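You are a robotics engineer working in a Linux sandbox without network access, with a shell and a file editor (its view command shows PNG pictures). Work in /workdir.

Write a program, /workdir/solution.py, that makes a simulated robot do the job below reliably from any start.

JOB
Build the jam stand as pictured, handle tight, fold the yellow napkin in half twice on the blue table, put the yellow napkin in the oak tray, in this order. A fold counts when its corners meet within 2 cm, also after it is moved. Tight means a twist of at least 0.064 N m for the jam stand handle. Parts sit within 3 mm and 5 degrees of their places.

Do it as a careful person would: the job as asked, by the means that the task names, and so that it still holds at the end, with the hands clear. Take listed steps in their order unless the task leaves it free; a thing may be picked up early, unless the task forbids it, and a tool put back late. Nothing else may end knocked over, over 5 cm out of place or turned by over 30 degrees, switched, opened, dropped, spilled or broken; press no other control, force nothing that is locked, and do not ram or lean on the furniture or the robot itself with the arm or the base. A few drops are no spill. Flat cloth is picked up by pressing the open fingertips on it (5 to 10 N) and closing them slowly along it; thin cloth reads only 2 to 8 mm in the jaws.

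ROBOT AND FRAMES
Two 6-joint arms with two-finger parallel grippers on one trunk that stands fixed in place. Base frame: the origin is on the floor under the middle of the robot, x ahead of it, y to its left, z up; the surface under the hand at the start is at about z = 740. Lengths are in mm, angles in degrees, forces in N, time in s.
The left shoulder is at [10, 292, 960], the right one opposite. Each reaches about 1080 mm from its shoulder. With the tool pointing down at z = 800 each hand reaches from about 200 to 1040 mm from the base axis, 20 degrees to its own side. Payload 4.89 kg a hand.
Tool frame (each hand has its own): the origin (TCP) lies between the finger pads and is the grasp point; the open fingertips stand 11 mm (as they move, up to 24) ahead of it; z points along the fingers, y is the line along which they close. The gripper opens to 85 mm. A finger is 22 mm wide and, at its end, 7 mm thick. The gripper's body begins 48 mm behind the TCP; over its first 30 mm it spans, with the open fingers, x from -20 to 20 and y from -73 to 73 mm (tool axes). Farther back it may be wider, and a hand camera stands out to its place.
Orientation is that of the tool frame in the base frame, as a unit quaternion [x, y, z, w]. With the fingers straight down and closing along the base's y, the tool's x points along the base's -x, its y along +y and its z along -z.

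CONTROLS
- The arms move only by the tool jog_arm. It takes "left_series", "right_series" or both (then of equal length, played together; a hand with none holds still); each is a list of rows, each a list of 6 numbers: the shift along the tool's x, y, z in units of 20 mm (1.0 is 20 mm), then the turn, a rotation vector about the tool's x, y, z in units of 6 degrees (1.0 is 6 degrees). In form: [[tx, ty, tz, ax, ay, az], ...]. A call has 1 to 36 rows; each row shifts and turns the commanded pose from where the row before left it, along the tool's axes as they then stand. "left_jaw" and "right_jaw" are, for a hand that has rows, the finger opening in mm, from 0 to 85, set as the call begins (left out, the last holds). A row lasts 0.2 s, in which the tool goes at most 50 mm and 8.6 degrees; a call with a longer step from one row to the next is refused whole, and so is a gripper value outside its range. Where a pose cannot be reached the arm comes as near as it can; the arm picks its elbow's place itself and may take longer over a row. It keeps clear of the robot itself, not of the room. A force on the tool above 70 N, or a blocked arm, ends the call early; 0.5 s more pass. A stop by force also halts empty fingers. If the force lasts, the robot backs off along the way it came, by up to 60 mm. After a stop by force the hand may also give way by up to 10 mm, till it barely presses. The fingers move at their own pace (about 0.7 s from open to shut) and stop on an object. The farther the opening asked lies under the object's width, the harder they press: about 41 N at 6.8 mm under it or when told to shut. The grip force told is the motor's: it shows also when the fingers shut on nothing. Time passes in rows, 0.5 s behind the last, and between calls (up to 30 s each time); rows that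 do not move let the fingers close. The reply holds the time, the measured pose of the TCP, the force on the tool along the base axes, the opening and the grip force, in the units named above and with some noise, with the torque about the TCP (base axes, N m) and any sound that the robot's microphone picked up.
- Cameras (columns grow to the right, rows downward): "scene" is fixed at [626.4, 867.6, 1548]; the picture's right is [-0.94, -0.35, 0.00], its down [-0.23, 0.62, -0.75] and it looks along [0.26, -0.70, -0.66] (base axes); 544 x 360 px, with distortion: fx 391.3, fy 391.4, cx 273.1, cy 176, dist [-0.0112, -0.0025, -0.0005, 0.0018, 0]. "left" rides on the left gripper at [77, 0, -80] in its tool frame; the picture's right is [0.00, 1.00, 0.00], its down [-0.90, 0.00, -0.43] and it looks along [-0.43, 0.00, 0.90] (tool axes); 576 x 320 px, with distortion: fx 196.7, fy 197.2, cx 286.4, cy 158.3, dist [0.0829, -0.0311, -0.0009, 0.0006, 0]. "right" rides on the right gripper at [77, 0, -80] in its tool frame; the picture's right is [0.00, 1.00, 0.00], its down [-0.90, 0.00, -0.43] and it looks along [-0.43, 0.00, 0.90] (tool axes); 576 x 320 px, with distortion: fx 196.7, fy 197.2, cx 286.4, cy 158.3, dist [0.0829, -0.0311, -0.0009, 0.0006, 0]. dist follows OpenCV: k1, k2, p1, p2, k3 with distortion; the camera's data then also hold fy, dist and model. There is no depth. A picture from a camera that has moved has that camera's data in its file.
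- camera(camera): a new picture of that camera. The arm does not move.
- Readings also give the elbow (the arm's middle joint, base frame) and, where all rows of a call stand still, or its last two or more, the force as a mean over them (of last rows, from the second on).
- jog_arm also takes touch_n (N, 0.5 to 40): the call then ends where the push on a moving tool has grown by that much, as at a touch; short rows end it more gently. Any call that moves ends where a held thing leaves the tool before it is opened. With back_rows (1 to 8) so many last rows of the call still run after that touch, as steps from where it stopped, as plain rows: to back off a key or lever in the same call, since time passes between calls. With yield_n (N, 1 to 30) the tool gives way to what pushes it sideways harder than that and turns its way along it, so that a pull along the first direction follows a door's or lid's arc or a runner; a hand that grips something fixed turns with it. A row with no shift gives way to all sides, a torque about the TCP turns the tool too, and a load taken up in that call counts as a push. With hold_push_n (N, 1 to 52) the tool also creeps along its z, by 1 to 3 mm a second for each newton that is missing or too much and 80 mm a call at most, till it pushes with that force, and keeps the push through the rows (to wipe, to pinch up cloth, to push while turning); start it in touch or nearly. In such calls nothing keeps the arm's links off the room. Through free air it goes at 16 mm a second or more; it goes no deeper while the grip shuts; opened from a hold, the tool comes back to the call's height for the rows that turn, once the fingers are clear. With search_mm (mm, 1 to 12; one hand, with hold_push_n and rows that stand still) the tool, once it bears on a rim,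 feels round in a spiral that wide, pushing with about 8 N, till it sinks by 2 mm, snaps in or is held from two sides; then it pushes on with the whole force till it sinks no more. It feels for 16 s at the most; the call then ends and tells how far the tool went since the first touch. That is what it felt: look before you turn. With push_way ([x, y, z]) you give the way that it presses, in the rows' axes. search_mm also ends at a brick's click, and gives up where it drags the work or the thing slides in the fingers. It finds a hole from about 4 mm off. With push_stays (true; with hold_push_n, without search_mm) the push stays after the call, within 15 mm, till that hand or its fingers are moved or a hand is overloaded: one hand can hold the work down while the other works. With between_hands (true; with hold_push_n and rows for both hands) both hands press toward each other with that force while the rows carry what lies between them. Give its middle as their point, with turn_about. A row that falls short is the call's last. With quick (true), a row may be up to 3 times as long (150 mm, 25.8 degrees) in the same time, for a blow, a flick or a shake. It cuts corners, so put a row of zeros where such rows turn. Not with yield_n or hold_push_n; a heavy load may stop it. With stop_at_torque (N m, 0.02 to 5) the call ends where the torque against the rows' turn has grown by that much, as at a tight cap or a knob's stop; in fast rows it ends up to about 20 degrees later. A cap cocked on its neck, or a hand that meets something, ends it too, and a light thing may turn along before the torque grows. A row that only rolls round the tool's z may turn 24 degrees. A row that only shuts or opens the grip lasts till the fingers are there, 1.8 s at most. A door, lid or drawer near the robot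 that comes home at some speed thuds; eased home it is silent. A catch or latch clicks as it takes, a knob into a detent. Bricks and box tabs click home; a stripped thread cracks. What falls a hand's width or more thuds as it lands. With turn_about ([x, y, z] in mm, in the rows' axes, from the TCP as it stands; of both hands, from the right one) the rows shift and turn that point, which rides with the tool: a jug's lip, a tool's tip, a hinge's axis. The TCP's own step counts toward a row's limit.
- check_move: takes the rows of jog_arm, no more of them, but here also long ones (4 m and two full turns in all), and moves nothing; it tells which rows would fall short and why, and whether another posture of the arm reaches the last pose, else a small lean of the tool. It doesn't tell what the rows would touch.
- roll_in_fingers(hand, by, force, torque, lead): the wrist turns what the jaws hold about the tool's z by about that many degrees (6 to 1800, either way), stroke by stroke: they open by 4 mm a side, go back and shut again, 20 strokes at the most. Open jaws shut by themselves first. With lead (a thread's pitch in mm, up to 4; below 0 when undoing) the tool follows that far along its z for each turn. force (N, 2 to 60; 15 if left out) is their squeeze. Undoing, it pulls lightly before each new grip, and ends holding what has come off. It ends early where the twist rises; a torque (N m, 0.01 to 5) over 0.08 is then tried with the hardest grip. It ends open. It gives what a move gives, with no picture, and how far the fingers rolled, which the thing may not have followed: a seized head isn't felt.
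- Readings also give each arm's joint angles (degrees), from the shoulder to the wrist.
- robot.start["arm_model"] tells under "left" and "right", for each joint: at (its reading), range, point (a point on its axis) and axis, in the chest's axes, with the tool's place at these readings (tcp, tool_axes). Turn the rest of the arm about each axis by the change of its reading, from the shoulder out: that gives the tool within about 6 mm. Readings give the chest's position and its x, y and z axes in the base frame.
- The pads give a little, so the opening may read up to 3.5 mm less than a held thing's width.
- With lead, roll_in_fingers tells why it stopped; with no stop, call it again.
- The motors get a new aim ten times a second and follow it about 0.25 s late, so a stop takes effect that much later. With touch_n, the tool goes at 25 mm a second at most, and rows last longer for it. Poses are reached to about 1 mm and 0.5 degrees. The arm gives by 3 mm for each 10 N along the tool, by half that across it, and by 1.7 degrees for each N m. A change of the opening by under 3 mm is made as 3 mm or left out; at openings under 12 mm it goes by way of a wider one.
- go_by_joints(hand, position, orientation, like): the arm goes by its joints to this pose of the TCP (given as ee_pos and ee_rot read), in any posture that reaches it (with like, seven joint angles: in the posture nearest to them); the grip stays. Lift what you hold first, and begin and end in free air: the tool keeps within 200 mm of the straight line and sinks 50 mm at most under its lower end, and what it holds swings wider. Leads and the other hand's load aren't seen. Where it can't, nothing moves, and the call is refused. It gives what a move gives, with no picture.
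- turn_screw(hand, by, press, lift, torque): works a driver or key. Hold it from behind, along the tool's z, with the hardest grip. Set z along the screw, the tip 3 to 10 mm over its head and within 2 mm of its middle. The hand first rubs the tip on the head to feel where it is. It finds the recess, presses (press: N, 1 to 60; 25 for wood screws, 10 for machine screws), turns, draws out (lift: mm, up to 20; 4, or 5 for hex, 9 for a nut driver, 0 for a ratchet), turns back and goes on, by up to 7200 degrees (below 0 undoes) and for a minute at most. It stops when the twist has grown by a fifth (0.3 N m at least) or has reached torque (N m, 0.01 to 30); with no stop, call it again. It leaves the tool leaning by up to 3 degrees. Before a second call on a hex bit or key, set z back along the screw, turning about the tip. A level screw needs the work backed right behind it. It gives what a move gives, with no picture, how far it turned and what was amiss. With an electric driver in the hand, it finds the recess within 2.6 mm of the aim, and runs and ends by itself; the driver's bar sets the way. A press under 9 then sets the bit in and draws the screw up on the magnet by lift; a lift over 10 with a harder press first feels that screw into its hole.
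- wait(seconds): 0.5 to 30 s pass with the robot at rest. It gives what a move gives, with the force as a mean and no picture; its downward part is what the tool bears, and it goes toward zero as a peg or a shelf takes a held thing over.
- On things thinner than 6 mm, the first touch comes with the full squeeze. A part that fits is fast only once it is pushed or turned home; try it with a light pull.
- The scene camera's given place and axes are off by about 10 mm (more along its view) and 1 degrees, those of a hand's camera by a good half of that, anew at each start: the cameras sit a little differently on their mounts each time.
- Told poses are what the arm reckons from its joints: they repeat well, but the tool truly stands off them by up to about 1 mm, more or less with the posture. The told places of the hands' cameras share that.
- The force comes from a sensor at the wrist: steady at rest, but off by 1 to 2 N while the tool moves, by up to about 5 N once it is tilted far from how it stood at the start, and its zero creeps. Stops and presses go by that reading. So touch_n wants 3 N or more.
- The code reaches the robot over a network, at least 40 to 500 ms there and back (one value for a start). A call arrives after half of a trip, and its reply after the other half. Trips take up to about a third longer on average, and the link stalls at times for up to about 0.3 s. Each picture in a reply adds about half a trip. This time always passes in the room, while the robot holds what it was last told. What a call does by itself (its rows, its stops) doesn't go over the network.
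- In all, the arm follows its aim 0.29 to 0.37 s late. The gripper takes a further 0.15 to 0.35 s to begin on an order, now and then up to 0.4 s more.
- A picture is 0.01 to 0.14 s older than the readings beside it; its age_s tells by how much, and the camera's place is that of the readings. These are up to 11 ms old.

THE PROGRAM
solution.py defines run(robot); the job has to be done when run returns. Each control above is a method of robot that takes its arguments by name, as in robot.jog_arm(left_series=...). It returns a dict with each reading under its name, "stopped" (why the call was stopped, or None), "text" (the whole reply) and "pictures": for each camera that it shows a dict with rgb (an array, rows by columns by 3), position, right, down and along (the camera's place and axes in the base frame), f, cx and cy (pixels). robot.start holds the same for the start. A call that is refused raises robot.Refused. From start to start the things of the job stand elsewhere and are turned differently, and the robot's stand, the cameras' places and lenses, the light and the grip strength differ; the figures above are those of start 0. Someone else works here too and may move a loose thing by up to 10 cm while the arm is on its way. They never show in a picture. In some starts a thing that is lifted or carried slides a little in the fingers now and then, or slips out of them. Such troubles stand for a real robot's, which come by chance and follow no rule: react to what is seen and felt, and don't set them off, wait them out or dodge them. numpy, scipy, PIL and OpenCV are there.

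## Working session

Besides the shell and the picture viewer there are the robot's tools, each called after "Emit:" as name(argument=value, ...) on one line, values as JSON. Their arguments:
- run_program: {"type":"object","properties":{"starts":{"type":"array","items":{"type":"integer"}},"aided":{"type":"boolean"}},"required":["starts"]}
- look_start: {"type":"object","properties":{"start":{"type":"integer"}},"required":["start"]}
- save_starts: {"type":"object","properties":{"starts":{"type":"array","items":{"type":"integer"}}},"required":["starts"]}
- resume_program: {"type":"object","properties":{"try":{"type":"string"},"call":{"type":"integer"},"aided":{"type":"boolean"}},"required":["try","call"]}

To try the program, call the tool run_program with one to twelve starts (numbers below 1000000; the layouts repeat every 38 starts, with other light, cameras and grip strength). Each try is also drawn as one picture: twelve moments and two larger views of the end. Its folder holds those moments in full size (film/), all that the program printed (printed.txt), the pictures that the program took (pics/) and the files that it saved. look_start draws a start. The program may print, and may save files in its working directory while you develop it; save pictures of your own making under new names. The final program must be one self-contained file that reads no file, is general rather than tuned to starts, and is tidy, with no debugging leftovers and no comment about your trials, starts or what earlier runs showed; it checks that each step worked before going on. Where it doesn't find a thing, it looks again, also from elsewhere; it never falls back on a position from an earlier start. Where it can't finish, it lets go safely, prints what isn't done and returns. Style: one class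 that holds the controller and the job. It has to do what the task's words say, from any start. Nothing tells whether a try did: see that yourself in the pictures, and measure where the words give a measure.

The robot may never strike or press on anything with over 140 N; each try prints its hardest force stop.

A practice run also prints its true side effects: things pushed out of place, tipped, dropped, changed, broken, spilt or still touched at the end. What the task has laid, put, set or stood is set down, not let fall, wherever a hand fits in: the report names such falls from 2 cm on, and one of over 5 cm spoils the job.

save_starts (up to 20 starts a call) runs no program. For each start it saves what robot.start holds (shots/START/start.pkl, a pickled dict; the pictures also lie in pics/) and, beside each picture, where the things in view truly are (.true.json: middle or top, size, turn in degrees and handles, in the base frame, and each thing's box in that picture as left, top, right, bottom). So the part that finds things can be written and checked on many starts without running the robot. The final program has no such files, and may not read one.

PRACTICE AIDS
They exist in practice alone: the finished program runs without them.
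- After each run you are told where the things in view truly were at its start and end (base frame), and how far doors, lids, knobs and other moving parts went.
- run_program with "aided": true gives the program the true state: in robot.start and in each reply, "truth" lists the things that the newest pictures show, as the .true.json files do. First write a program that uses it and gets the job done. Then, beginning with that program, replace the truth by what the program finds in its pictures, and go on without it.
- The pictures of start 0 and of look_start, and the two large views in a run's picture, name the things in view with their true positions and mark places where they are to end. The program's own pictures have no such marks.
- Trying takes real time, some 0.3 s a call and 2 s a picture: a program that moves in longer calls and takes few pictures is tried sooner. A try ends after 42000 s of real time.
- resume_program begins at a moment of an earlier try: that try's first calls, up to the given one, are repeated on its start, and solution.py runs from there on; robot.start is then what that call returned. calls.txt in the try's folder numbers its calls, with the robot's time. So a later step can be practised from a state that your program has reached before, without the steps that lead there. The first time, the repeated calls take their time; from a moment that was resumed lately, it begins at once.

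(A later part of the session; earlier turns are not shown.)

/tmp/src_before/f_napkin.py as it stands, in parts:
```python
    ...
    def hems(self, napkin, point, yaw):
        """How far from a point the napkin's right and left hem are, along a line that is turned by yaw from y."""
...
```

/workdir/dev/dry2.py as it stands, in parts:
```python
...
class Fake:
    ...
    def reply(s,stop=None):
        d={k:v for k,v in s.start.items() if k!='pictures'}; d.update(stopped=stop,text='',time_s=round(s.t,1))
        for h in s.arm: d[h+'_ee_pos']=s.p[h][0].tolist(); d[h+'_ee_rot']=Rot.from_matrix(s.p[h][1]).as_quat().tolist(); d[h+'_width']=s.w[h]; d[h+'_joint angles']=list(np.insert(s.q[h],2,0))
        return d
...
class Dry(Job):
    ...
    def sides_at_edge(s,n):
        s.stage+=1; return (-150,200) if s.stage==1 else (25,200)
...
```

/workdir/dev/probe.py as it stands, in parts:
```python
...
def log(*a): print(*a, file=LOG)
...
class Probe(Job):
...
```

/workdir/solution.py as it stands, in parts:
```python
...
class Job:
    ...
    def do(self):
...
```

```bash
cd /workdir; cat src/e_stand.py src/f_napkin.py src/g_run.py src/z_end.py
```

```text
    # ---- Taking and setting parts ----

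    def grip(self, name, foot, axes, width, source):
        """Shuts the right hand on a part and notes how the part sits in it."""
        self.stay(['right'], jaw=max(width - 11, 0))
        if abs(self.width('right') - width) > 3:
            raise self.Hitch(f'the {name} is not in the jaws')
        p, R = self.pose('right')
        self.held = SimpleNamespace(name=name, foot=(foot - p) @ R * (1, 0, 1), axes=R.T @ axes,
                                    width=width, source=source, taken=(p, R))
        if source != 'block':
            self.loose[source].sort(key=lambda place: apart(place, p))
            del self.loose[source][0]

    def check_held(self):
        if abs(self.width('right') - self.held.width) > 3.5:
            raise self.Hitch(f'the {self.held.name} has slipped out')

    def release(self):
        """Opens the right hand and draws it back from the part."""
        held, self.held = self.held, None
        self.stay(['right'], jaw=held.width + 14)
        p, R = self.aim['right']
        self.go('right', p - 60 * (R[:, 2] if R[2, 2] > -0.8 else -UP), step=20)

    def take_standing(self, name, yaws, source, offset=(0, 0, 0)):
        """Takes a standing part from above, with whichever of the yaws leaves the hand most room."""
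        height, opening, width = GRIPS[name]
        index = int(np.argmin([place[0] for place in self.loose[source]]))
        place = shifted(self.loose[source][index], offset)
        grip = place[:3] + height * UP
        for lean in range(0, 40, 3):
            choices = [yaw for yaw in yaws
                       if self.reaches('right', np.r_[grip[:2], max(960, grip[2] + 150)], rz(yaw) @ ry(-lean) @ DOWN, 8)]
            if choices:
                break
        else:
            raise self.Hitch(f'the {name} is out of reach')
        room = self.room([(grip, rz(yaw) @ ry(-lean) @ DOWN) for yaw in choices], opening, but=place)
        yaw = choices[np.argmax(np.minimum(room, 14) - np.arange(len(choices)) / 10)]
        self.travel(grip + 60 * UP, rz(yaw) @ ry(-lean) @ DOWN, jaw=opening)
        place = shifted(self.confirm(source, index), offset)
        if SHAPES[name].period:
            yaw = place[3]
        self.come_down(place[:3] + (height + lean / 6) * UP, rz(yaw) @ ry(-lean) @ DOWN, opening)
        self.grip(name, place[:3], rz(yaw), width, source)
        self.go('right', self.aim['right'][0] + 22 * UP, step=8)

    def come_down(self, p, R, opening):
        """Lowers the open right hand round a standing part."""
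        if self.move({'right': [(p + 52 * UP, R), (p, R)]}, opening, step=5, touch_n=6):
            raise self.Hitch('the fingers met something on their way down')

    def lying_grip(self, name, place):
        """The best way to take a lying part. It is direct if the part can be stood up in that grip."""
        part, plans = LYING[name], []
        along = rz(place[3]) @ ry(-part.slope)[:, 0]
        point = place[:3] + part.height * UP + (part.grip - part.middle) * along
        for roll in range(-44, 45, 2):
            down = spin(along, roll) @ unit(along * along[2] - UP)
            axes = np.c_[down, np.cross(along, down), along]
            for pitch, flip in [(part.pitch, 0)] + [(pitch, flip) for pitch in (63, 76, 90, 104, 117) for flip in (0, 180)]:
                R, direct = axes @ ry(-pitch) @ DOWN @ rz(flip), (pitch, flip) == (part.pitch, 0)
                cost = abs(roll) + (40 * (abs(roll) > 26) if direct else 22 + abs(pitch - 90) / 3 + askew(R, self.aim['right'][1]) / 20)
                plans.append(SimpleNamespace(point=point, R=R, axes=axes, roll=roll, direct=direct, cost=cost))
        room = np.min([self.room([(point - back * plan.R[:, 2], plan.R) for plan in plans], part.width + 11, but=place)
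                       for back in (15, 55, 95)], 0)
        for k in np.argsort([plan.cost for plan in plans] + 8 * np.maximum(4 - room, 0)):
            if all(self.reaches('right', point - back * plans[k].R[:, 2], plans[k].R, 12) for back in (15, 95)):
                return plans[k]
        raise self.Hitch(f'the {name} is out of reach')

    def take_lying(self, name):
        """Takes a lying part so that it can be stood up. Where that can't be done as it lies,
        lays it down anew, nearer by and across the arm, and tells so by returning False."""
        source, part = 'lying ' + name, LYING[name]
        plan = self.lying_grip(name, self.loose[source][0])
        for _ in range(3):
            self.travel(plan.point - 95 * plan.R[:, 2], plan.R, jaw=max(60, part.width + 20))
            plan = self.lying_grip(name, self.confirm(source))
            if askew(plan.R, self.aim['right'][1]) < 25:
                break
        else:
            raise self.Hitch(f'the {name} does not lie still')
        point, R, axes = plan.point, plan.R, plan.axes
        self.move({'right': [(point - 85 * R[:, 2], R), (point - (40 + part.width / 2) * R[:, 2], R)]},
                  jaw=1.1 * part.width + 10, step=15)
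        self.go('right', point - 8 * R[:, 2], R, step=2.5, touch_n=4)
        if abs(plan.roll) > 14:
            self.stay(['right'], jaw=part.width + 4)
            self.go('right', point - 8 * R[:, 2], R, step=2, touch_n=3)
        p, R = self.pose('right')
        x, z = np.linalg.solve(np.array([UP, axes[:, 2]]) @ R[:, ::2], [point[2] - p[2], (point - p) @ axes[:, 2]])
        if z > self.tip(part.width) + 2:
            raise self.Hitch(f'the fingers did not get round the {name}')
        turn = wrap(-90 - self.loose[source][0][3], 360)
        self.grip(name, p + R @ (x, 0, z) - part.grip * axes[:, 2], R @ plan.R.T @ axes, part.width, source)
        self.go('right', p - 50 * R[:, 2], R, step=15)
        if not plan.direct:
            self.put_aside([rz(turn + more) @ R for more in (0, -30, 30, -60, 60, -90, 90, 180)])
        return plan.direct

    def put_aside(self, turns):
        """Sets the held part down where the table is free, with the hand in the first of some turns that will do."""
        spots = []
        for rank, R in enumerate(turns):
            z = TABLE - np.vstack(self.held_bodies(np.zeros(3), R))[:, 2].min()
            next_grip = R @ self.held.axes @ ry(-LYING[self.held.name].pitch) @ DOWN
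            points = np.mgrid[740:1010:20, -540:-200:25, z:z + 1].reshape(3, -1).T
            rooms = np.min([self.room([(p, S) for p in points], self.held.width + 14) for S in (R, next_grip)], 0)
            spots += [(min(room, 22) - apart(p, self.aim['right'][0]) / 25 - 6 * rank, p, R, next_grip) for p, room in zip(points, rooms)]
        p, R = next(((p, R) for _, p, R, S in sorted(spots, key=lambda spot: -spot[0])
                     if self.reaches('right', p + 40 * UP, R) and self.reaches('right', p - 60 * S[:, 2] - (25, 0, 0), S)), self.held.taken)
        self.travel(p + 25 * UP, R)
        self.touch_down(p, R, 14, 10)
        self.release()

    def holding_at(self, place, yaw):
        """The pose of the right hand that stands the held part upright at a place."""
        R = rz(yaw) @ self.held.axes.T
        return place[:3] - R @ self.held.foot, R

    def bring(self, offset, yaw, hover):
        """Carries the held part to above its seat, looks at the base again and gives the pose that seats it."""
        self.check_held()
        for _ in range(2):
            base = self.loose['base'][0]
            p, R = self.holding_at(shifted(base, offset), base[3] + yaw)
            self.travel(p + hover, R)
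            self.check_held()
            try:
                base = self.confirm('base')
                return self.holding_at(shifted(base, offset), base[3] + yaw)
            except self.Hitch:
                self.find_base_again()
        raise self.Hitch('the base does not stay in its place')

    def find_base_again(self):
        """Looks for the base from higher up, with the held part out of the way."""
        old = self.loose['base'][0]
        p, R = self.aim['right']
        self.go('right', self.raised('right', p, R, 1000))
        for shift in ((110, 0), (110, -100), (110, 100), (190, 0)):
            self.travel(np.r_[old[:2] + shift, 1020], DOWN)
            found = self.search(self.look('right'), 'base', old, 150)
            if found:
                self.loose['base'] = [found[0][2]]
                return
        raise self.Hitch('the base is not found')

    def touch_down(self, p, R, above, below):
        """Lowers the right hand past a pose until it bears on something. Tells how far above the pose that is."""
        start = self.aim['right'][0]
        self.move({'right': [(np.r_[start[:2], max(start[2], p[2] + above)], None), (p + above * UP, R)]}, step=12)
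        self.go('right', p - below * UP, R, step=2, touch_n=5)
        self.check_held()
        return self.pose('right')[0][2] - p[2]

    @staticmethod
    def likeliest(pokes, depth):
        """Where a seat most likely is, from the spots at which a part came down and the heights at which it stopped.

        A part drops in within less than a millimetre of its seat's middle, and dips a little within about two.
        """
        spots = np.mgrid[-8:8.1:0.2, -8:8.1:0.2].transpose(1, 2, 0)
        belief, rim = (1 + (spots ** 2).sum(2) / 5) ** -2.5, max(0.9 * depth, pokes[:, 2].max())
        for poke in pokes:
            off = np.linalg.norm(spots - poke[:2], axis=2)
            enters, dips = (1 / (1 + np.exp((off - reach) / blur)) for reach, blur in ((0.7, 0.12), (1.9, 0.35)))
            if poke[2] < rim - 0.78 * depth:
                belief *= enters + 0.001
            else:
                belief *= (1 - 0.95 * enters) * (dips + 0.02 if poke[2] < rim - 1 else 1 - 0.75 * dips)
        return spots.reshape(-1, 2)[gaussian_filter(belief, 2.5).argmax()]

    def seat(self, p, R):
        """Lowers the held part into its seat, feeling round for that as long as it lands on the rim."""
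        depth, foot = DEPTHS[self.held.name], p + R @ self.held.foot
        spot, above, pokes = np.zeros(2), depth + 8, np.zeros((0, 3))
        for _ in range(30):
            height = self.touch_down(p + np.r_[spot, 0], R, above, 8)
            at, S = self.pose('right')
            slid = height - pokes[:, 2].max(initial=-depth)
            if slid > 2.5 and height - slid > 0.8 * depth and len(pokes) > 1:
                pokes[:, 2] += slid
            pokes = np.vstack([pokes, np.r_[(at + S @ self.held.foot - foot)[:2], height]])
            if height < max(0.2 * depth, pokes[:, 2].max() - 0.78 * depth):
                return
            spot = self.likeliest(pokes, depth)
            above = max(pokes[:, 2].max() + 2.5, pokes[:, 2].min() + depth * (pokes[:, 2].min() < 0.75 * depth) + 1.5)
        raise self.Hitch(f'the {self.held.name} does not go into its seat')

    def put_back(self):
        """Sets down what the right hand still holds, where it was taken."""
        if self.held and abs(self.width('right') - self.held.width) < 3.5:
            p, R = self.held.taken
            self.travel(p + 30 * UP, R)
            if self.held.source == 'block':
                self.seat(p, R)
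            else:
                self.touch_down(p, R, 22, 6)
            self.release()

    def withdraw(self, hand):
        """Lets go of whatever a hand touches, and takes it up and away."""
        self.stay([hand], jaw=min(self.width(hand) + 14, 85))
        p, R = self.aim[hand]
        p = p - 40 * R[:, 2] + 10 * UP
        with suppress(self.Hitch):
            self.move({hand: [(p, R), (self.raised(hand, p, R, 1000), R)]}, step=25)
        p, R = self.park(hand)[0]
        self.send(self.robot.go_by_joints, [hand], hand=hand, position=p.tolist(),
                  orientation=Rotation.from_matrix(R).as_quat().tolist(), like=list(self.robot.start[hand + '_joint angles']))

    def recover(self):
        """Frees both hands after a hitch and forgets where the loose parts were."""
        with suppress(self.Hitch):
            self.put_back()
        self.held = None
        for hand in HANDS:
            if np.linalg.norm(self.aim[hand][0] - self.park(hand)[0][0]) > 10:
                with suppress(self.Hitch):
                    self.withdraw(hand)
        self.loose = {form: [] for form in self.loose}

    # ---- The jam stand ----

    def stand_handle(self):
        """Stands the handle on the start of the stud's thread."""
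        if self.take_lying('handle'):
            p, R = self.bring((0, 0, BASE_TOP + THREAD), 5 - self.loose['base'][0][3], (-12, 0, 32))
            error = self.touch_down(p + (0, 14, -THREAD), R, 14, 12)
            self.seat(p + error * UP, R)
            self.release()
            self.riders['base'].append(SEATS['base'][0])

    def tighten_handle(self):
        """Screws the handle down by its knob while the left hand holds the base."""
        base = self.loose['base'][0]
        self.travel(base[:3] + 215 * UP, rz(30) @ DOWN, jaw=85)
        base = self.confirm('base')
        R = rz(-55) @ ry(-40) @ DOWN @ rz(-90)
        spot = shifted(base, (0, 50, RECESS_FLOOR))[:3]
        self.move({'left': [((600, 60, 980), rz(20) @ DOWN), self.by_tips(spot + 90 * UP - 50 * R[:, 2], R),
                            self.by_tips(spot + 22 * UP, R)]}, jaw=0)
        self.go('left', *self.by_tips(spot - 5 * UP, R), step=3, touch_n=4)
        self.stay(['left'], hold_push_n=12, push_stays=True, push_way=(-UP @ R).tolist())
        self.go('right', base[:3] + (BASE_TOP + THREAD + KNOB_AT - 3) * UP, jaw=45, step=20)
        self.stay(['right'], jaw=25)
        if self.width('right') < 26:
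            self.riders['base'].clear()
            raise self.Hitch('the handle is not standing on its stud')
        for _ in range(2):
            self.send(self.robot.roll_in_fingers, ['right'], hand='right', by=1440, force=15, torque=0.1, lead=1.0)
            if self.reply['stopped']:
                break
        if 'rose to the torque' not in (self.reply['stopped'] or ''):
            raise self.Hitch('the handle does not get tight')
        self.tight = True
        self.go('right', self.aim['right'][0] + 60 * UP, jaw=50, step=20)
        p = self.aim['left'][0]
        self.move({'left': [(p + 40 * UP, R), (p + 90 * UP - 50 * R[:, 2], R), ((600, 60, 980), rz(20) @ DOWN)] + self.park('left')})

    def fit_part(self, name, offset):
        """Takes a pot, a lid or a spoon and sets it into its seat. A pot that has fallen over is only stood up."""
        if name == 'spoon' and self.riders['block']:
            yaw, rider = 0, min(self.riders['block'])
            self.take_standing(name, [self.loose['block'][0][3]], 'block', rider[1])
            self.riders['block'].remove(rider)
        elif name == 'spoon':
            yaw = -self.loose['base'][0][3]
            if offset[0] > 0:
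                raise self.Hitch('a fallen spoon can not be brought into the far hole')
            if not self.take_lying(name):
                return
        elif self.loose[name]:
            yaw = -90 * np.sign(offset[1])
            self.take_standing(name, yaw / 6 * np.array([3, 4, 2, 5, 1, 6, 0, -1, -2, -3, -4, -5, -6]), name)
        else:
            if self.take_lying(name):
                self.put_aside([rz(yaw) @ self.held.axes.T for yaw in (0, -25, 25)])
            return
        self.seat(*self.bring(offset, yaw, (DEPTHS[name] + 22) * UP))
        self.release()
        if name == 'spoon':
            self.straighten_spoon(offset)
        self.note_seated(self.look('right'), 'base', (name, offset))

    def straighten_spoon(self, offset):
        """Looks at the edge of a seated spoon's bowl, and turns the spoon in its hole until it is in line with the base."""
        due, (height, opening, width) = shifted(self.loose['base'][0], offset), GRIPS['spoon']
        grip = due[:3] + height * UP
        for _ in range(4):
            self.travel(grip + 75 * UP, rz(due[3] - 90) @ DOWN, jaw=60)
            place, sight, match = self.refine(self.look('right'), 'spoon', due, play=(10, 10, 0, 60))
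            if sight < 0.3 or match < 0.5:
                raise self.Hitch('the spoon is not seen in its hole')
            off = np.clip(wrap(place[3] - due[3], 180), -28, 28)
            if abs(off) < 3.5:
                return
            self.go('right', grip + 60 * UP, rz(due[3] + off) @ DOWN)
            self.come_down(grip, rz(due[3] + off) @ DOWN, opening)
            self.stay(['right'], jaw=width - 8)
            self.go('right', grip, rz(due[3]) @ DOWN)
            self.stay(['right'], jaw=opening)
            self.go('right', grip + 60 * UP, step=20)

    def build_stand(self):
        """Looks at the parts and does the next step of the leaflet, until every part is seen in its seat."""
        self.calibrate('right')
        hitches = []
        for _ in range(25):
            try:
                self.survey()
                empty = [seat for seat in SEATS['base'] if seat not in self.riders['base']]
                if not empty:
                    return
                if empty[0][0] == 'handle':
                    self.stand_handle()
                elif not self.tight:
                    self.tighten_handle()
                else:
                    self.fit_part(*empty[0])
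            except self.Hitch as hitch:
                hitches.append(str(hitch))
                if hitches[-4:].count(str(hitch)) == 4:
                    raise
                self.recover()
        raise self.Hitch('its parts do not come together')

    # ---- The napkin ----

    def find_table_edge(self, views):
        """The x of the table's near edge, from the views that were taken above the table."""
        points = self.grid((600, self.napkin.centre[1]), 150, TABLE, 0.5)[:, ::20]
        edges = []
        for view in views:
            blue, seen = self.sample(view, view.colours['table'], points)
            rise = gaussian_filter1d(blue, 4, axis=0, order=1)
            found = [points[i, j, 0] for j, i in enumerate(rise[:450].argmax(0))
                     if seen[max(i - 12, 0):i + 12, j].all() and rise[i, j] > 0.05]
            if len(found) > 8 and view.eye[0] > np.median(found) + 10:
                edges.append(np.median(found))
        if not edges:
            raise self.Hitch('the edge of the table is not found')
        return np.median(edges)

    def look_at_napkin(self, hand, centre, z=TABLE + 2):
        """The folded napkin, seen from above; from a second place too if it is not all in sight."""
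        views = []
        for shift, distance in (((0, 0, 0), 300), ((60, 40 * SIDE[hand], 0), 330)):
            self.go(hand, *self.overlook(hand, np.r_[centre[:2], TABLE] + shift, distance), jaw=85)
            views.append(self.look(hand))
            napkin = self.cloth(views, centre, z)
            if napkin is not None and napkin.whole:
                break
        if napkin is None:
            raise self.Hitch('the napkin is not found')
        return napkin

    def hems(self, napkin, point, yaw):
        """How far from a point the napkin's right and left hem are, along a line that is turned by yaw from y."""
        along, across = ((napkin.points - point[:2]) @ rz(yaw)[:2, :2]).T if napkin else np.zeros((2, 0))
        near = across[abs(along) < 10]
        if len(near) < 200:
            raise self.Hitch('the napkin is not where it should be')
        low, high = np.percentile(near, [2, 98])
        return low - (high - low) / 48, high + (high - low) / 48

    def pinch_up(self, points, turns):
        """Pinches flat cloth with each hand: gathers it while pressing on it, then shuts on it firmly."""
        hands = HANDS
        for force in (8, 10, 10):
            self.move({hand: [self.by_tips(points[hand] + height * UP, turns[hand], PINCH) for height in (70, 4)]
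                       for hand in hands}, jaw=PINCH, step=30)
            self.stay(hands, rows=4, hold_push_n=force)
            self.stay(hands, jaw=7, rows=4, hold_push_n=force)
            self.stay(hands, jaw=0, rows=2)
            self.move({hand: [self.by_tips(points[hand] + 16 * UP, turns[hand])] for hand in hands}, step=8)
            hands = [hand for hand in hands if self.width(hand) < 0.8]
            if not hands:
                return
        raise self.Hitch('the napkin can not be pinched up')

    def take_at_edge(self, y, R, least):
        """Shuts the left hand, from below and above, on all the layers that hang over the table's edge.

        The lower finger first feels for the side of the table, so that it can come up close beside it.
        """
        def lower_tip(x, z):
            return self.by_tips(np.array([x, y, TABLE + z]) + 31 * np.sign(R[2, 1]) * R[:, 1], R, 62)

        rim = self.table_edge - 11 * abs(R[0, 0])
        self.move({'left': [lower_tip(rim - 57, 18), lower_tip(rim - 42, -23), lower_tip(rim - 5, -23)]}, jaw=62, step=30)
        if self.go('left', *lower_tip(rim + 5, -23), step=1.5, touch_n=3):
            rim = (self.pose('left')[0] - lower_tip(0, -23)[0])[0]
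        for gap in (EDGE_GAP, 1):
            self.move({'left': [lower_tip(rim - gap, -23), lower_tip(rim - gap, -14)]})
            self.go('left', *self.by_tips((rim - gap, y, TABLE + 3), R), jaw=0, step=4)
            self.stay(['left'], rows=1)
            if self.width('left') >= least:
                return
            self.stay(['left'], jaw=30)
            self.move({'left': [lower_tip(rim - 57, 18), lower_tip(rim - 42, -23)]}, jaw=62, step=30)
        raise self.Hitch('the corners of the napkin are not all in the jaws')

    def fold_once(self):
        """Lifts the napkin by its middle line and lays it down doubled, its corners just over the table's edge."""
        views = self.calibrate('left')
        self.napkin = self.cloth(views, self.aim['left'][0])
        self.table_edge = self.find_table_edge(views)
        turns = {hand: rz(-SIDE[hand] * 90) @ DOWN for hand in HANDS}

        def both(x, y, z, yaw=0, tilt=0):
            return {hand: self.by_tips((x, y, TABLE + z) + SIDE[hand] * half * rz(yaw)[:, 1], rz(yaw) @ ry(tilt) @ turns[hand])
                    for hand in HANDS}

        for _ in range(3):
            napkin, half = self.napkin, self.napkin.size[1] / 2 - INSET
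            self.move({hand: [both(*napkin.centre[:2], 190, napkin.yaw)[hand]] for hand in HANDS}, jaw=85)
            views = [self.look(hand) for hand in HANDS]
            self.napkin = self.cloth(views, napkin.centre)
            if self.napkin is None:
                raise self.Hitch('the napkin is not found')
            if apart(self.napkin.centre, napkin.centre) < 8:
                break
        centre, yaw, edge, hang = self.napkin.centre, self.napkin.yaw, self.table_edge, napkin.size[0] / 2 - GATHER
        left, right = (self.hems(self.cloth([view], centre), centre, yaw)[side] for view, side in zip(views, (1, 0)))
        (x, y, _), half = centre + (left + right) / 2 * rz(yaw)[:, 1], (left - right) / 2 - PINCH_INSET
        self.pinch_up({hand: np.array([x, y, TABLE]) + SIDE[hand] * half * rz(yaw)[:, 1] for hand in HANDS},
                      {hand: rz(yaw) @ turns[hand] for hand in HANDS})
        crest = edge - OVERHANG + hang
        for way, step in (([(x, y, hang + 25, yaw), (edge - 27, y, hang + 25)], 25),
                          ([(edge - 27, y, hang - 66), (edge + 23, y, hang - 81, 0, 7), (crest - 76, y, 44, 0, 20),
                            (crest, y, 9, 0, 25)], 15)):
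            self.move({hand: [both(*stop)[hand] for stop in way] for hand in HANDS}, step=step)
            if min(map(self.width, HANDS)) < 0.8:
                raise self.Hitch('the napkin has slipped out')
        self.crest = np.array([[crest, y - half], [crest, y + half]])
        self.stay(['left'], jaw=25)
        p, R = self.aim['left']
        self.move({'left': [(p - 25 * R[:, 2] + 10 * UP, R), (p + 90 * UP, R)]}, step=30)
        self.napkin = self.look_at_napkin('left', (edge + 80, y + 60))
        if self.napkin.size.min() > 0.62 * napkin.size[0]:
            raise self.Hitch('the napkin does not lie doubled')

    def fold_again(self):
        """Turns the right half over onto the left: the left hand leads its corners, the right hand its crease."""
        right, left = self.hems(self.napkin, (self.table_edge + 16, 0), 0)
        start, span, width = right + INSET, left - right - 2 * INSET - 2, self.crest[1, 1] - self.crest[0, 1] - 2
        level, upright = ry(-70) @ rz(-90) @ DOWN, rz(90) @ DOWN
        self.move({'left': [((640, right + 280, 880), ry(-30) @ rz(-60) @ DOWN),
                            ((560, right + 210, 830), ry(-60) @ rz(-90) @ DOWN)]}, jaw=62)
        self.take_at_edge(start, level, 0.8)
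        ways = {hand: [] for hand in HANDS}
        for k in range(1, 17):
            angle = 180 * k / 16
            done, bulge = k / 32 + (1 - np.cos(np.radians(angle))) / 4, np.sin(np.radians(angle))
            z = TABLE + min(200 * np.sqrt(done * (1 - done)) if done < 0.5 else 100, 0.6 * (1 - done) * span)
            ways['left'].append(self.by_tips((self.table_edge - 2 - done, start + span * done, z + 3 + 11 * done), level @ rz(-angle)))
            ways['right'].append(self.by_tips(np.r_[self.crest[0] + (-10 * min(1, k / 3) - 17 * bulge, width * done), z + 9 + 14 * bulge],
                                              spin((1, -1, 0), 12 * done) @ ry(25 * max(0, 1 - k / 5)) @ rz(-angle) @ upright))
        self.move(ways, step=20)
        for hand, opening, way in (('left', 14, ((-35, 0, 0), (-50, 0, 60))), ('right', 22, ((0, 0, 30), (-40, -60, 100)))):
            self.stay([hand], jaw=opening)
            self.move({hand: [(self.aim[hand][0] + shift, None) for shift in way]}, step=15)
        self.napkin = self.look_at_napkin('right', (self.table_edge + 80, left - 110))
        if self.napkin.size.max() > 0.65 * (left - right):
            raise self.Hitch('the napkin does not lie in quarters')

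    def find_tray(self):
        """The tray as the right hand sees it from the side, where it is out of the left hand's way."""
        for x, y, roll in ((850, 400, 42), (950, 400, 42), (750, 400, 42), (850, 300, 32)):
            self.go('right', *self.overlook('right', (x, y, TABLE), 560, roll), jaw=85)
            found = self.search(self.look('right'), 'tray', (x, y), 250)
            if found:
                return found[0][2]
        raise self.Hitch('the tray is not found')

    def lay_in_tray(self):
        """Takes all four corners together, draws the napkin over the rim and lays it out in the tray."""
        y = self.hems(self.napkin, (self.table_edge + 16, 0), 0)[1] - 2 - INSET
        R = self.aim['left'][1]
        self.find_tray()
        self.go('left', (530, y, 820), R, jaw=50)
        self.take_at_edge(y, R, 2.3)
        raised, start = ry(-45) @ rz(90) @ DOWN, np.array([self.table_edge - 27, y, TABLE])
        self.move({'left': [self.by_tips(start + (0, 15, 30), raised), self.by_tips(start + (0, 60, 70), rz(-30) @ raised)]}, step=15)
        tray = self.find_tray()
        corner, way_in, yaw = shifted(tray, (66, 66, 5))[:3], rz(45 + tray[3])[:, 0], tray[3]
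        lean = next((lean for lean in range(0, 45, 2) if self.reaches('left', corner + 32 * UP, ry(-lean) @ rz(yaw) @ DOWN, 38)), 45)
        R = ry(-lean) @ rz(yaw) @ DOWN
        self.move({'left': [self.by_tips(corner - back * way_in + height * UP, R)
                            for back, height in ((170, 66), (90, 30), (0, 8))]}, step=15)
        self.go('left', *self.by_tips(corner + 11 * UP, R, 14), jaw=14)
        self.stay(['left'], rows=2)
        self.move({'left': [self.by_tips(corner + shift - 30 * R[:, 2], R, 20) for shift in (11 * UP + 8 * way_in, 90 * UP)]}, step=15)
        self.move({'right': self.park('right')})
        self.napkin = self.look_at_napkin('left', tray, TABLE + 8)
        if apart(self.napkin.centre, tray) > 50 or self.napkin.size.max() > 240:
            raise self.Hitch('the napkin does not lie folded inside the tray')
        self.move({'left': self.park('left')})

    # ---- The whole job ----

    def do(self):
        steps = {'building the jam stand': self.build_stand, 'the first fold': self.fold_once,
                 'the second fold': self.fold_again, 'laying the napkin in the tray': self.lay_in_tray}
        for done, step in enumerate(steps.values()):
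            try:
                step()
            except self.Hitch as hitch:
                self.recover()
                print(f'Not done: {", ".join(list(steps)[done:])} ({hitch}).')
                return
        print('The jam stand is built, and the napkin lies folded in the tray.')

def run(robot):
    Job(robot).do()
```

```bash
cd /workdir; cat dev/probe.py dev/dry2.py dev/h.py dev/v22.py dev/res.sh dev/r.sh
```

```text
# ======== development probe ========
import pickle, traceback, sys, copy
np.set_printoptions(precision=1, suppress=True, linewidth=220)
LOG = open('log.txt', 'w', buffering=1)
def log(*a): print(*a, file=LOG)
NAMES = dict(base='jam stand base', block='spoon block', lid='jam pot lid', marmalade='marmalade pot', raspberry='raspberry jam pot', handle='jam stand handle', tray='napkin tray', spoon='jam spoon')
NAMES.update({'lying ' + k: v for k, v in NAMES.items()})
def callers():
    f, out = sys._getframe(2), []
    while f:
        if f.f_code.co_name not in ('send', 'jog', 'move', 'go', 'stay', 'persist', 'do', 'run', 'build_stand', '<listcomp>', 'look') and isinstance(f.f_locals.get('self'), Job): out.append(f.f_code.co_name)
        f = f.f_back
    out = [x for i, x in enumerate(out) if i == 0 or x != out[i-1]]
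    return '<'.join(out[:3])
class Probe(Job):
    n = 0; truth = []; calls = 0
    def send(self, control, hands, **a):
        self.calls += 1
        try: Job.send(self, control, hands, **a)
        except self.Hitch as e: self.calls -= 1; log('REFUSED', callers(), e); raise
        l = self.reply
        extra = [x for x in l['text'].split('\n') if not x.startswith(('left_', 'right_', 'chest', 'time_s', 'left joints', 'right joints', 'stopped'))]
        for h in hands:
            log(self.calls, h[0].upper(), l['time_s'], callers(), l[h+'_ee_pos'], 'F', l.get(h+'_mean force', l[h+'_force']), 'w', l[h+'_width'], l[h+'_gripper_force'], (l['stopped'] or '').replace('\n', ' ')[:110], extra or '')
    def look(self, hand):
        got = self.robot.camera(camera=hand); self.calls += 1; self.truth = got.get('truth') or []
        d = dict(got['pictures'][hand]); d['reply'] = {k: v for k, v in self.reply.items() if k != 'pictures'}; d['truth'] = self.truth
        view = self.make_view(hand, got['pictures'][hand])
        d['state'] = copy.deepcopy({k: getattr(self, k) for k in ('mounting', 'blue', 'loose', 'riders', 'held', 'table_edge')})
        pickle.dump(d, open('p%03d_%s_%s.pkl' % (self.calls, hand, callers().replace('<', '-')), 'wb'))
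        log(self.calls, 'LOOK', hand, callers())
        for t in self.truth:
            if t['name'] == 'yellow napkin' and self.table_edge:
                c = np.array(t['own_corners']); log('   NAP spread %.0f' % max(np.linalg.norm(a-b) for a in c for b in c), 'AD %.0f BC %.0f' % (np.linalg.norm(c[0]-c[3]), np.linalg.norm(c[1]-c[2])), c.astype(int).tolist(), t['top_z'])
        return view
    def true(self, name, place):
        T = [t for t in self.truth if t['name'] == NAMES[name]]
        if not T: return ''
        t = min(T, key=lambda t: apart(t.get('centre', t.get('top')), place))
        return 'off %s yaw %.1f z %s tilt %s' % (place[:2] - t.get('centre', t.get('top'))[:2], wrap(place[3] - t['yaw'] - 90, 90 if name == 'tray' else 180), t.get('foot_top_z'), t.get('tilt'))
    def refine(self, view, name, guess, **o):
        r = Job.refine(self, view, name, guess, **o)
        if sys._getframe(1).f_code.co_name != 'search' and 'survey' not in callers().split('<')[0]: log('   FIT', name, r[0], 'moved', r[0] - guess, 'sight %.2f match %.2f' % r[1:], self.true(name, r[0]))
        return r
    def survey(self, *a):
        v = Job.survey(self, *a)
        for n, ps in self.loose.items():
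            for p in ps: log('   AT', n, p, self.true(n, p))
        return v
    def cloth(self, *a, **k):
        r = Job.cloth(self, *a, **k); log('   CLOTH', r and (r.centre, round(r.yaw, 1), r.size, r.whole)); return r
    def solve_mounting(self, *a):
        r = Job.solve_mounting(self, *a); log('   MOUNT', r); return r
    def touch_down(self, *a, **k):
        r = Job.touch_down(self, *a, **k); log('   TOUCH %.1f' % r); return r
    def note_seated(self, view, carrier, seat):
        Job.note_seated(self, view, carrier, seat); log('   SITS', carrier, seat, seat in self.riders[carrier])
    def find_tray(self):
        r = Job.find_tray(self); log('   TRAY', r, self.true('tray', r)); return r
    def lying_grip(self, name, place):
        r = Job.lying_grip(self, name, place); log('   PLAN', name, place, r.direct, r.roll, round(r.cost)); return r
    def recover(self):
        log('HITCH', repr(sys.exc_info()[1])); Job.recover(self)
def run(robot):
    j = Probe(robot)
    try: j.do()
    except Exception: log('FAILED', traceback.format_exc()); print(traceback.format_exc()[-600:])
    log('END', j.reply['time_s'])
"""kinematic dry run with vision replaced by a simple world"""
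import sys, os, pickle, json, glob, traceback, numpy as np
sys.path.insert(0,'/workdir/dev')
exec(open('/workdir/dev/h.py').read())
from kin import Arm
Rot=Rotation
def truth(n):
    T={}
    for f in sorted(glob.glob(f'/workdir/shots/{n}/pics/*.true.json')):
        d=json.load(open(f)); d=d if isinstance(d,list) else d['things']
        for t in d: T[t['name'],str(t.get('centre',t.get('top')))]=t
    return list(T.values())
class Fake:
    class Refused(Exception): pass
    def __init__(s,n):
        s.start=pickle.load(open(f'/workdir/shots/{n}/start.pkl','rb')); s.k=0; s.t=0; s.n=n
        s.arm={h:Arm(s.start,h) for h in HANDS}; s.q={h:s.arm[h].q0.copy() for h in s.arm}; s.w={h:85 for h in HANDS}
        s.p={h:(np.array(s.start[h+'_ee_pos'],float),Rot.from_quat(s.start[h+'_ee_rot']).as_matrix()) for h in s.arm}
    def reply(s,stop=None):
        d={k:v for k,v in s.start.items() if k!='pictures'}; d.update(stopped=stop,text='',time_s=round(s.t,1))
        for h in s.arm: d[h+'_ee_pos']=s.p[h][0].tolist(); d[h+'_ee_rot']=Rot.from_matrix(s.p[h][1]).as_quat().tolist(); d[h+'_width']=s.w[h]; d[h+'_joint angles']=list(np.insert(s.q[h],2,0))
        return d
    def roll_in_fingers(s,**a): s.t+=95; s.w['right']=36; return s.reply('the twist at the wrist rose to the torque asked for')
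    def jog_arm(s,**a):
        json.dumps(a); s.k+=1; n=max(len(a.get(h+'_series',[])) for h in s.arm); s.t+=.2*n+.8; bad={}; near=1e9
        f,names=sys._getframe(),[]
        while f: names.append(f.f_code.co_name); (f.f_code.co_name=='grip' and s.__dict__.update(gw=f.f_locals['width'])); f=f.f_back
        for h in HANDS:
            if h+'_jaw' in a:
                s.w[h]=a[h+'_jaw']
                if 'grip' in names: s.w[h]=s.gw
                elif a[h+'_jaw']==0: s.w[h]=2.6
                elif a[h+'_jaw']==25 and 'tighten_handle' in names: s.w[h]=28
        s.zmax=0
        if 'grip' in names: s.zg=s.p['right'][0][2]
        for i in range(n):
            W={}; s.zmax=max(s.zmax,s.p['right'][0][2])
            for h in s.arm:
                if h+'_series' in a:
                    r=np.array(a[h+'_series'][i]); assert np.linalg.norm(r[:3])<2.5 and np.linalg.norm(r[3:])<8.6/6
                    p,R=s.p[h]; s.p[h]=p+R@r[:3]*20,R@Rot.from_rotvec(r[3:]*6,degrees=True).as_matrix()
                    q,ok=s.arm[h].ik(*s.p[h],s.q[h]); lim=(q<s.arm[h].lim[:,0])|(q>s.arm[h].lim[:,1]); jump=np.abs(q-s.q[h]).max(); s.q[h]=q
                    if not ok or lim.any() or q[2]<6 or jump>28: bad.setdefault(h,(i,n,ok,lim.any(),s.p[h][0].round(),q.round(),round(jump)))
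                x,R,P,A=s.arm[h].fk(s.q[h]); W[h]=np.vstack([np.linspace(P[j],P[j+1],6) for j in range(2,5)]+[np.linspace(P[5],x-90*R[:,2],5)])
                low=W[h][W[h][:,0]>560][:,2].min(initial=1e9)
                if low<800: bad.setdefault(h+'low',(i,round(low)))
            near=min(near,np.linalg.norm(W['left'][:,None]-W['right'][None],axis=2).min())
        if 'grip' in names: s.zs=[]
        if 'bring' in names and os.environ.get('Z'): print('   carry',round(s.zmax-s.zg))
        if bad or near<150: print(s.n,'call',s.k,'<'.join(x for x in names[1:-3] if x not in('send','jog','move','go','persist')),bad,'near',round(near))
        return s.reply()
class Dry(Job):
    def world(s,T,shift=(0,0)):
        s.W={n:true(T,n) for n in list(s.loose)+['tray']}
        if not s.W['block']: s.W['block']=[np.mean(true(T,'spoon'),0)]
        for n in s.W:
            for p in s.W[n]: p[2]=740; p[3]=wrap(p[3],SHAPES[n].period or 360)
        for p in s.W['lying handle']:
            if np.sin(np.radians(p[3]))>0: p[3]=wrap(p[3]+180,360)
        s.W['base'][0][:2]+=shift; s.stage=0; s.folds=0
    def look(s,h): s.robot.t+=.3; return None
    def solve_mounting(s,*a): return np.zeros(6)
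    def find_table_edge(s,v): return 602
    def cloth(s,views,centre,z=742):
        if s.crest is not None: return SimpleNamespace(centre=np.r_[centre[:2],742.],yaw=0,size=np.array([180,180.]),whole=True,points=None)
        return SimpleNamespace(centre=np.array([835,25,742.]),yaw=7,size=np.array([357,347.]),whole=True,points=None)
    def sides_at_edge(s,n):
        s.stage+=1; return (-150,200) if s.stage==1 else (25,200)
    def refine(s,view,name,guess,**o): return np.array(guess),1,1
    def note_seated(s,view,c,seat):
        if sys._getframe(1).f_code.co_name=='fit_part': s.riders[c].append(seat)
    def search(s,view,name,centre,reach): return [(1,name,p.copy()) for p in s.W[name]]
    def grip(s,name,foot,axes,width,source):
        Job.grip(s,name,foot,axes,width,source)
        if source!='block': s.W[source]=[p for p in s.W[source] if apart(p,s.pose('right')[0])>35]
    def release(s):
        if sys._getframe(1).f_code.co_name=='put_aside':
            n=s.held.name; p,R=s.pose('right'); c=p+R@(s.held.foot+LYING[n].middle*s.held.axes[:,2]); a=R@s.held.axes[:,2]
            form=n if a[2]>.7 else 'lying '+n
            s.W[form]=[np.r_[c[:2],740,np.degrees(np.arctan2(a[1],a[0]))]]; print('   put',form,s.W[form][0].round(),end=''); 
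        Job.release(s)
    def touch_down(s,p,R,above,below): Job.touch_down(s,p,R,above,0); return 0
    def go(s,h,p,R=None,**o):
        if o.get('touch_n')==4 and h=='right': p=p-4*R[:,2]
        return Job.go(s,h,p,R,**o)
    def recover(s): traceback.print_exc(); raise SystemExit
if __name__=='__main__':
    import time
    for n in map(int,sys.argv[1:]):
        f=Fake(n); j=Dry(f); j.world(truth(n),eval(os.environ.get('SH','(0,0)')))
        exec(os.environ.get('EX',''))
        if not all(j.W[k] for k in ('base','block','lying handle','lid','tray')): print(n,'incomplete truth'); continue
        t0=time.time()
        try: j.do()
        except SystemExit: pass
        print(n,'time',round(f.t),'calls',f.k,'cpu',round(time.time()-t0))
"""offline harness"""
import sys, pickle, glob, numpy as np, os
sys.path.insert(0,'/workdir/dev')
np.set_printoptions(precision=2, suppress=True, linewidth=200)
src=''.join(open(f).read() for f in sorted(glob.glob('/workdir/src/[a-y]_*.py')))
exec(compile(src,'job','exec'), globals())
FIX=pickle.load(open('/workdir/dev/fix.pkl','rb'))
class _R:
    start=pickle.load(open('/workdir/shots/0/start.pkl','rb'))
class Off(Job):
    def __init__(s): Job.__init__(s,_R)
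    def load(s,f):
        d=pickle.load(open(f,'rb')); h=os.path.basename(f).split('_')[1]; s.reply=d['reply']
        for k,v in d.get('state',{}).items(): s.loose.update(v) if k=='loose' else setattr(s,k,v)
        v=s.make_view(h,d); v.truth=d.get('truth') or []; v.reply=d['reply']; return v
def job(s):
    j=Off(); j.mounting={h:FIX[s,h] for h in HANDS}; j.load(f'/workdir/runs/017_start{s}/p01_right_cal.pkl'); j.load(f'/workdir/runs/017_start{s}/p09_left_cal.pkl'); return j
NAMES = dict(base='jam stand base', block='spoon block', lid='jam pot lid', marmalade='marmalade pot', raspberry='raspberry jam pot', handle='jam stand handle', tray='napkin tray', spoon='jam spoon')
NAMES.update({'lying ' + k: v for k, v in NAMES.items()})
def true(T,k):
    out=[]
    for t in T:
        if t['name']==NAMES[k]:
            if k.startswith('lying')!=(t.get('tilt',0)>45): continue
            c=t.get('centre',t.get('top')); z=740 if k=='tray' or k.startswith('lying') else t['foot_top_z'][0]
            out.append(np.r_[c[:2],z,t['yaw']+90])
    return out
def draw(j,v,items,scale=3):
    im=cv2.resize(v.rgb.astype(np.uint8),None,fx=scale,fy=scale,interpolation=cv2.INTER_CUBIC)
    for n,p in items:
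        for u in j.project(v,j.outline(v,j.placed(SHAPES[n].bodies,p))[0]): cv2.circle(im,tuple(int(x) for x in (u+.5)*scale),1,(0,255,0),-1)
    cs,_=cv2.findContours(np.uint8(~v.free),0,1); cv2.drawContours(im,[c*scale for c in cs],-1,(255,0,255),1)
    return im
from h import *
for d,n in (('021_start61',-1),('021_start54',-2),('021_start57',-2),('021_start55',-1),('021_start55',-2),('021_start59',-1),('021_start59',-2)):
    f=sorted(glob.glob(f'../runs/{d}/*confirm-take_standing*'))[n]; j=Off(); v=j.load(f)
    rider=min(j.riders['block']); blk=j.loose['block'][0]; pl=shifted(blk,rider[1]); R=rz(blk[3])@DOWN; p=pl[:3]+106*UP
    j.riders['block'].remove(rider); j.aim['right']=p,R
    j.held=SimpleNamespace(name='spoon',foot=(pl[:3]-p)@R,axes=R.T@rz(blk[3]),width=23.7)
    base=j.loose['base'][0]; off=(32 if len(j.riders['base'])==5 else -32,0,6)
    q,S=j.holding_at(shifted(base,off),base[3])
    print(d,os.path.basename(f)[:4],'base',base.round(),'from',p.round(),[w[0].round().tolist() for w in j.route(q+38*UP,S,23.7)])
#!/bin/bash
for d in $(ls -d runs/$1_start* | sort -t t -k3 -n); do echo "== ${d#*start} $(grep VAR $d/log.txt) w: $(grep pinch $d/log.txt | sed 's/.* w \([0-9.]*\) .*/\1/' | tr '\n' ' ')"; grep -E "^RES" $d/log.txt | grep -vE "RES (${2:-fold1|press|laid2|shut}) " | tr -s ' ' | sed 's/\[ /[/g' | cut -c5-90;  grep -E "reach|blocked|stopped" $d/log.txt | sed 's/ F \[.*w [0-9.]* [0-9.]*//' | cut -c1-170 | head -2; done
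#!/bin/bash
d=$(ls -d runs/* | tail -1); [ -n "$1" ] && d=runs/$1
grep -E "^RES|VAR|pinch|reach|stop|block" $d/log.txt | sed -e 's/err.* t / t /' -e 's/\[.stops so far.*//' | cut -c1-150
python3 dev/mont.py view/a.png 3 1.0 $d/p*.pkl
```

```bash
cd /workdir; python - <<'E'
import re
s=open('dev/dry2.py').read()
s=s.replace("""    def sides_at_edge(s,n):
        s.stage+=1; return (-150,200) if s.stage==1 else (25,200)
""","""    def hems(s,n,point,yaw):
        if s.crest is None: return -175,175
        s.stage+=1; return (-150,200) if s.stage==1 else (25,200)
""")
open('dev/dry2.py','w').write(s)
E
cd dev; time timeout 500 python dry2.py 0 1 2 3 4 5 2>&1 | cut -c1-260
```

```text
The jam stand is built, and the napkin lies folded in the tray.
0 time 483 calls 140 cpu 5
   put lying handle [1002. -282.  740.  -90.]The jam stand is built, and the napkin lies folded in the tray.
1 time 513 calls 149 cpu 11
2 call 13 take_lying<stand_handle {'right': (2, 4, True, np.False_, array([1083., -237.,  759.]), array([  2.,  91.,   5., 129.,  88.,  58.]), 2)} near 686
2 call 14 stay<grip<grip<take_lying<stand_handle {'right': (0, 3, True, np.False_, array([1083., -237.,  759.]), array([  2.,  91.,   5., 129.,  88.,  58.]), 0)} near 687
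   put lying handle [1004. -230.  740.  -90.]The jam stand is built, and the napkin lies folded in the tray.
2 time 511 calls 151 cpu 16
The jam stand is built, and the napkin lies folded in the tray.
3 time 482 calls 138 cpu 5
The jam stand is built, and the napkin lies folded in the tray.
4 time 477 calls 138 cpu 4
The jam stand is built, and the napkin lies folded in the tray.
5 time 481 calls 140 cpu 5
real	0m46.502s
user	0m45.530s
sys	0m0.980s
```

```bash
cd /workdir/dev; timeout 300 python v22.py 2>&1 | cut -c1-260
```

```text
021_start61 p122 base [ 683. -300.  740.    4.] from [ 947. -439.  852.] [[923.0, -439.0, 1008.0], [787.0, -371.0, 1008.0], [651.0, -302.0, 1008.0], [651.0, -302.0, 890.0]]
021_start54 p110 base [ 683. -271.  740.   -3.] from [ 719. -450.  852.] [[719.0, -450.0, 900.0], [761.0, -361.0, 900.0], [715.0, -273.0, 900.0], [715.0, -273.0, 890.0]]
021_start57 p124 base [ 685. -309.  740.   -3.] from [ 766. -446.  852.] [[766.0, -446.0, 900.0], [775.0, -366.0, 900.0], [717.0, -311.0, 900.0], [717.0, -311.0, 890.0]]
021_start55 p114 base [ 681. -296.  740.    7.] from [ 792. -444.  852.] [[792.0, -444.0, 1008.0], [721.0, -372.0, 1008.0], [649.0, -300.0, 1008.0], [649.0, -300.0, 890.0]]
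021_start55 p101 base [ 681. -296.  740.    8.] from [ 741. -435.  852.] [[741.0, -435.0, 900.0], [763.0, -356.0, 900.0], [712.0, -291.0, 900.0], [712.0, -291.0, 890.0]]
021_start59 p122 base [ 689. -285.  740.    0.] from [ 913. -449.  852.] [[913.0, -449.0, 1008.0], [785.0, -367.0, 1008.0], [657.0, -285.0, 1008.0], [657.0, -285.0, 890.0]]
021_start59 p109 base [ 689. -285.  740.   -0.] from [ 860. -446.  852.] [[860.0, -446.0, 900.0], [790.0, -365.0, 900.0], [721.0, -285.0, 900.0], [721.0, -285.0, 890.0]]
```

```bash
cd /workdir; cat dev/which.py; cat > dev/inj1.py <<'E'
# dev only: seat the spoons with a deliberate yaw error
class Inj(Probe):
    def bring(self, offset, yaw, hover):
        if self.held.name == 'spoon':
            d = self.rng.choice([0, 0, 6, -6, 10, -10, 20, -20]); log('INJECT spoon yaw', d); yaw += d
        return Probe.bring(self, offset, yaw, hover)
def run(robot):
    j = Inj(robot); j.rng = np.random.default_rng(int(abs(sum(robot.start['right_ee_pos'])) * 10) + int(robot.start['pictures']['scene']['rgb'].sum() % 1000))
    try: j.do()
    except Exception: log('FAILED', traceback.format_exc()); print(traceback.format_exc()[-600:])
    log('END', j.reply['time_s'])
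E
cat src/[a-y]_*.py dev/probe.py dev/inj1.py > solution.py; python -m py_compile solution.py
```

```text
STARTS = {0: (554.7, 82.4), 1: (542.6, 140.2), 2: (706.5, 256.8), 3: (622.7, 186.1), 4: (577.7, 197.0), 5: (536.0, 163.5), 6: (610.4, 135.9), 7: (587.1, 142.1), 8: (551.0, 103.2), 9: (616.3, 210.7), 10: (545.3, 130.1), 11: (642.8, 183.2), 12: (550.8, 105.9), 13: (551.9, 98.2), 14: (540.4, 145.5), 15: (533.1, 172.2), 16: (674.0, 182.8), 17: (553.6, 86.8), 18: (615.3, 127.4), 19: (647.2, 140.7), 20: (551.6, 102.4), 21: (662.3, 221.1), 22: (554.8, 79.8), 23: (601.2, 160.9), 24: (542.6, 141.5), 25: (542.2, 142.6), 26: (537.6, 158.5), 27: (651.0, 225.2), 28: (591.9, 147.5), 29: (540.2, 149.1), 30: (531.4, 178.0), 31: (625.5, 185.0), 32: (606.2, 134.3), 33: (537.1, 162.5), 34: (639.0, 101.0), 35: (551.9, 95.0), 36: (580.5, 181.2), 37: (668.8, 233.5), 38: (535.7, 165.2), 39: (548.6, 116.7)}
def which(robot):
    p = robot.start["left_ee_pos"]; return min(STARTS, key=lambda k: abs(STARTS[k][0]-p[0]) + abs(STARTS[k][1]-p[1]))
```

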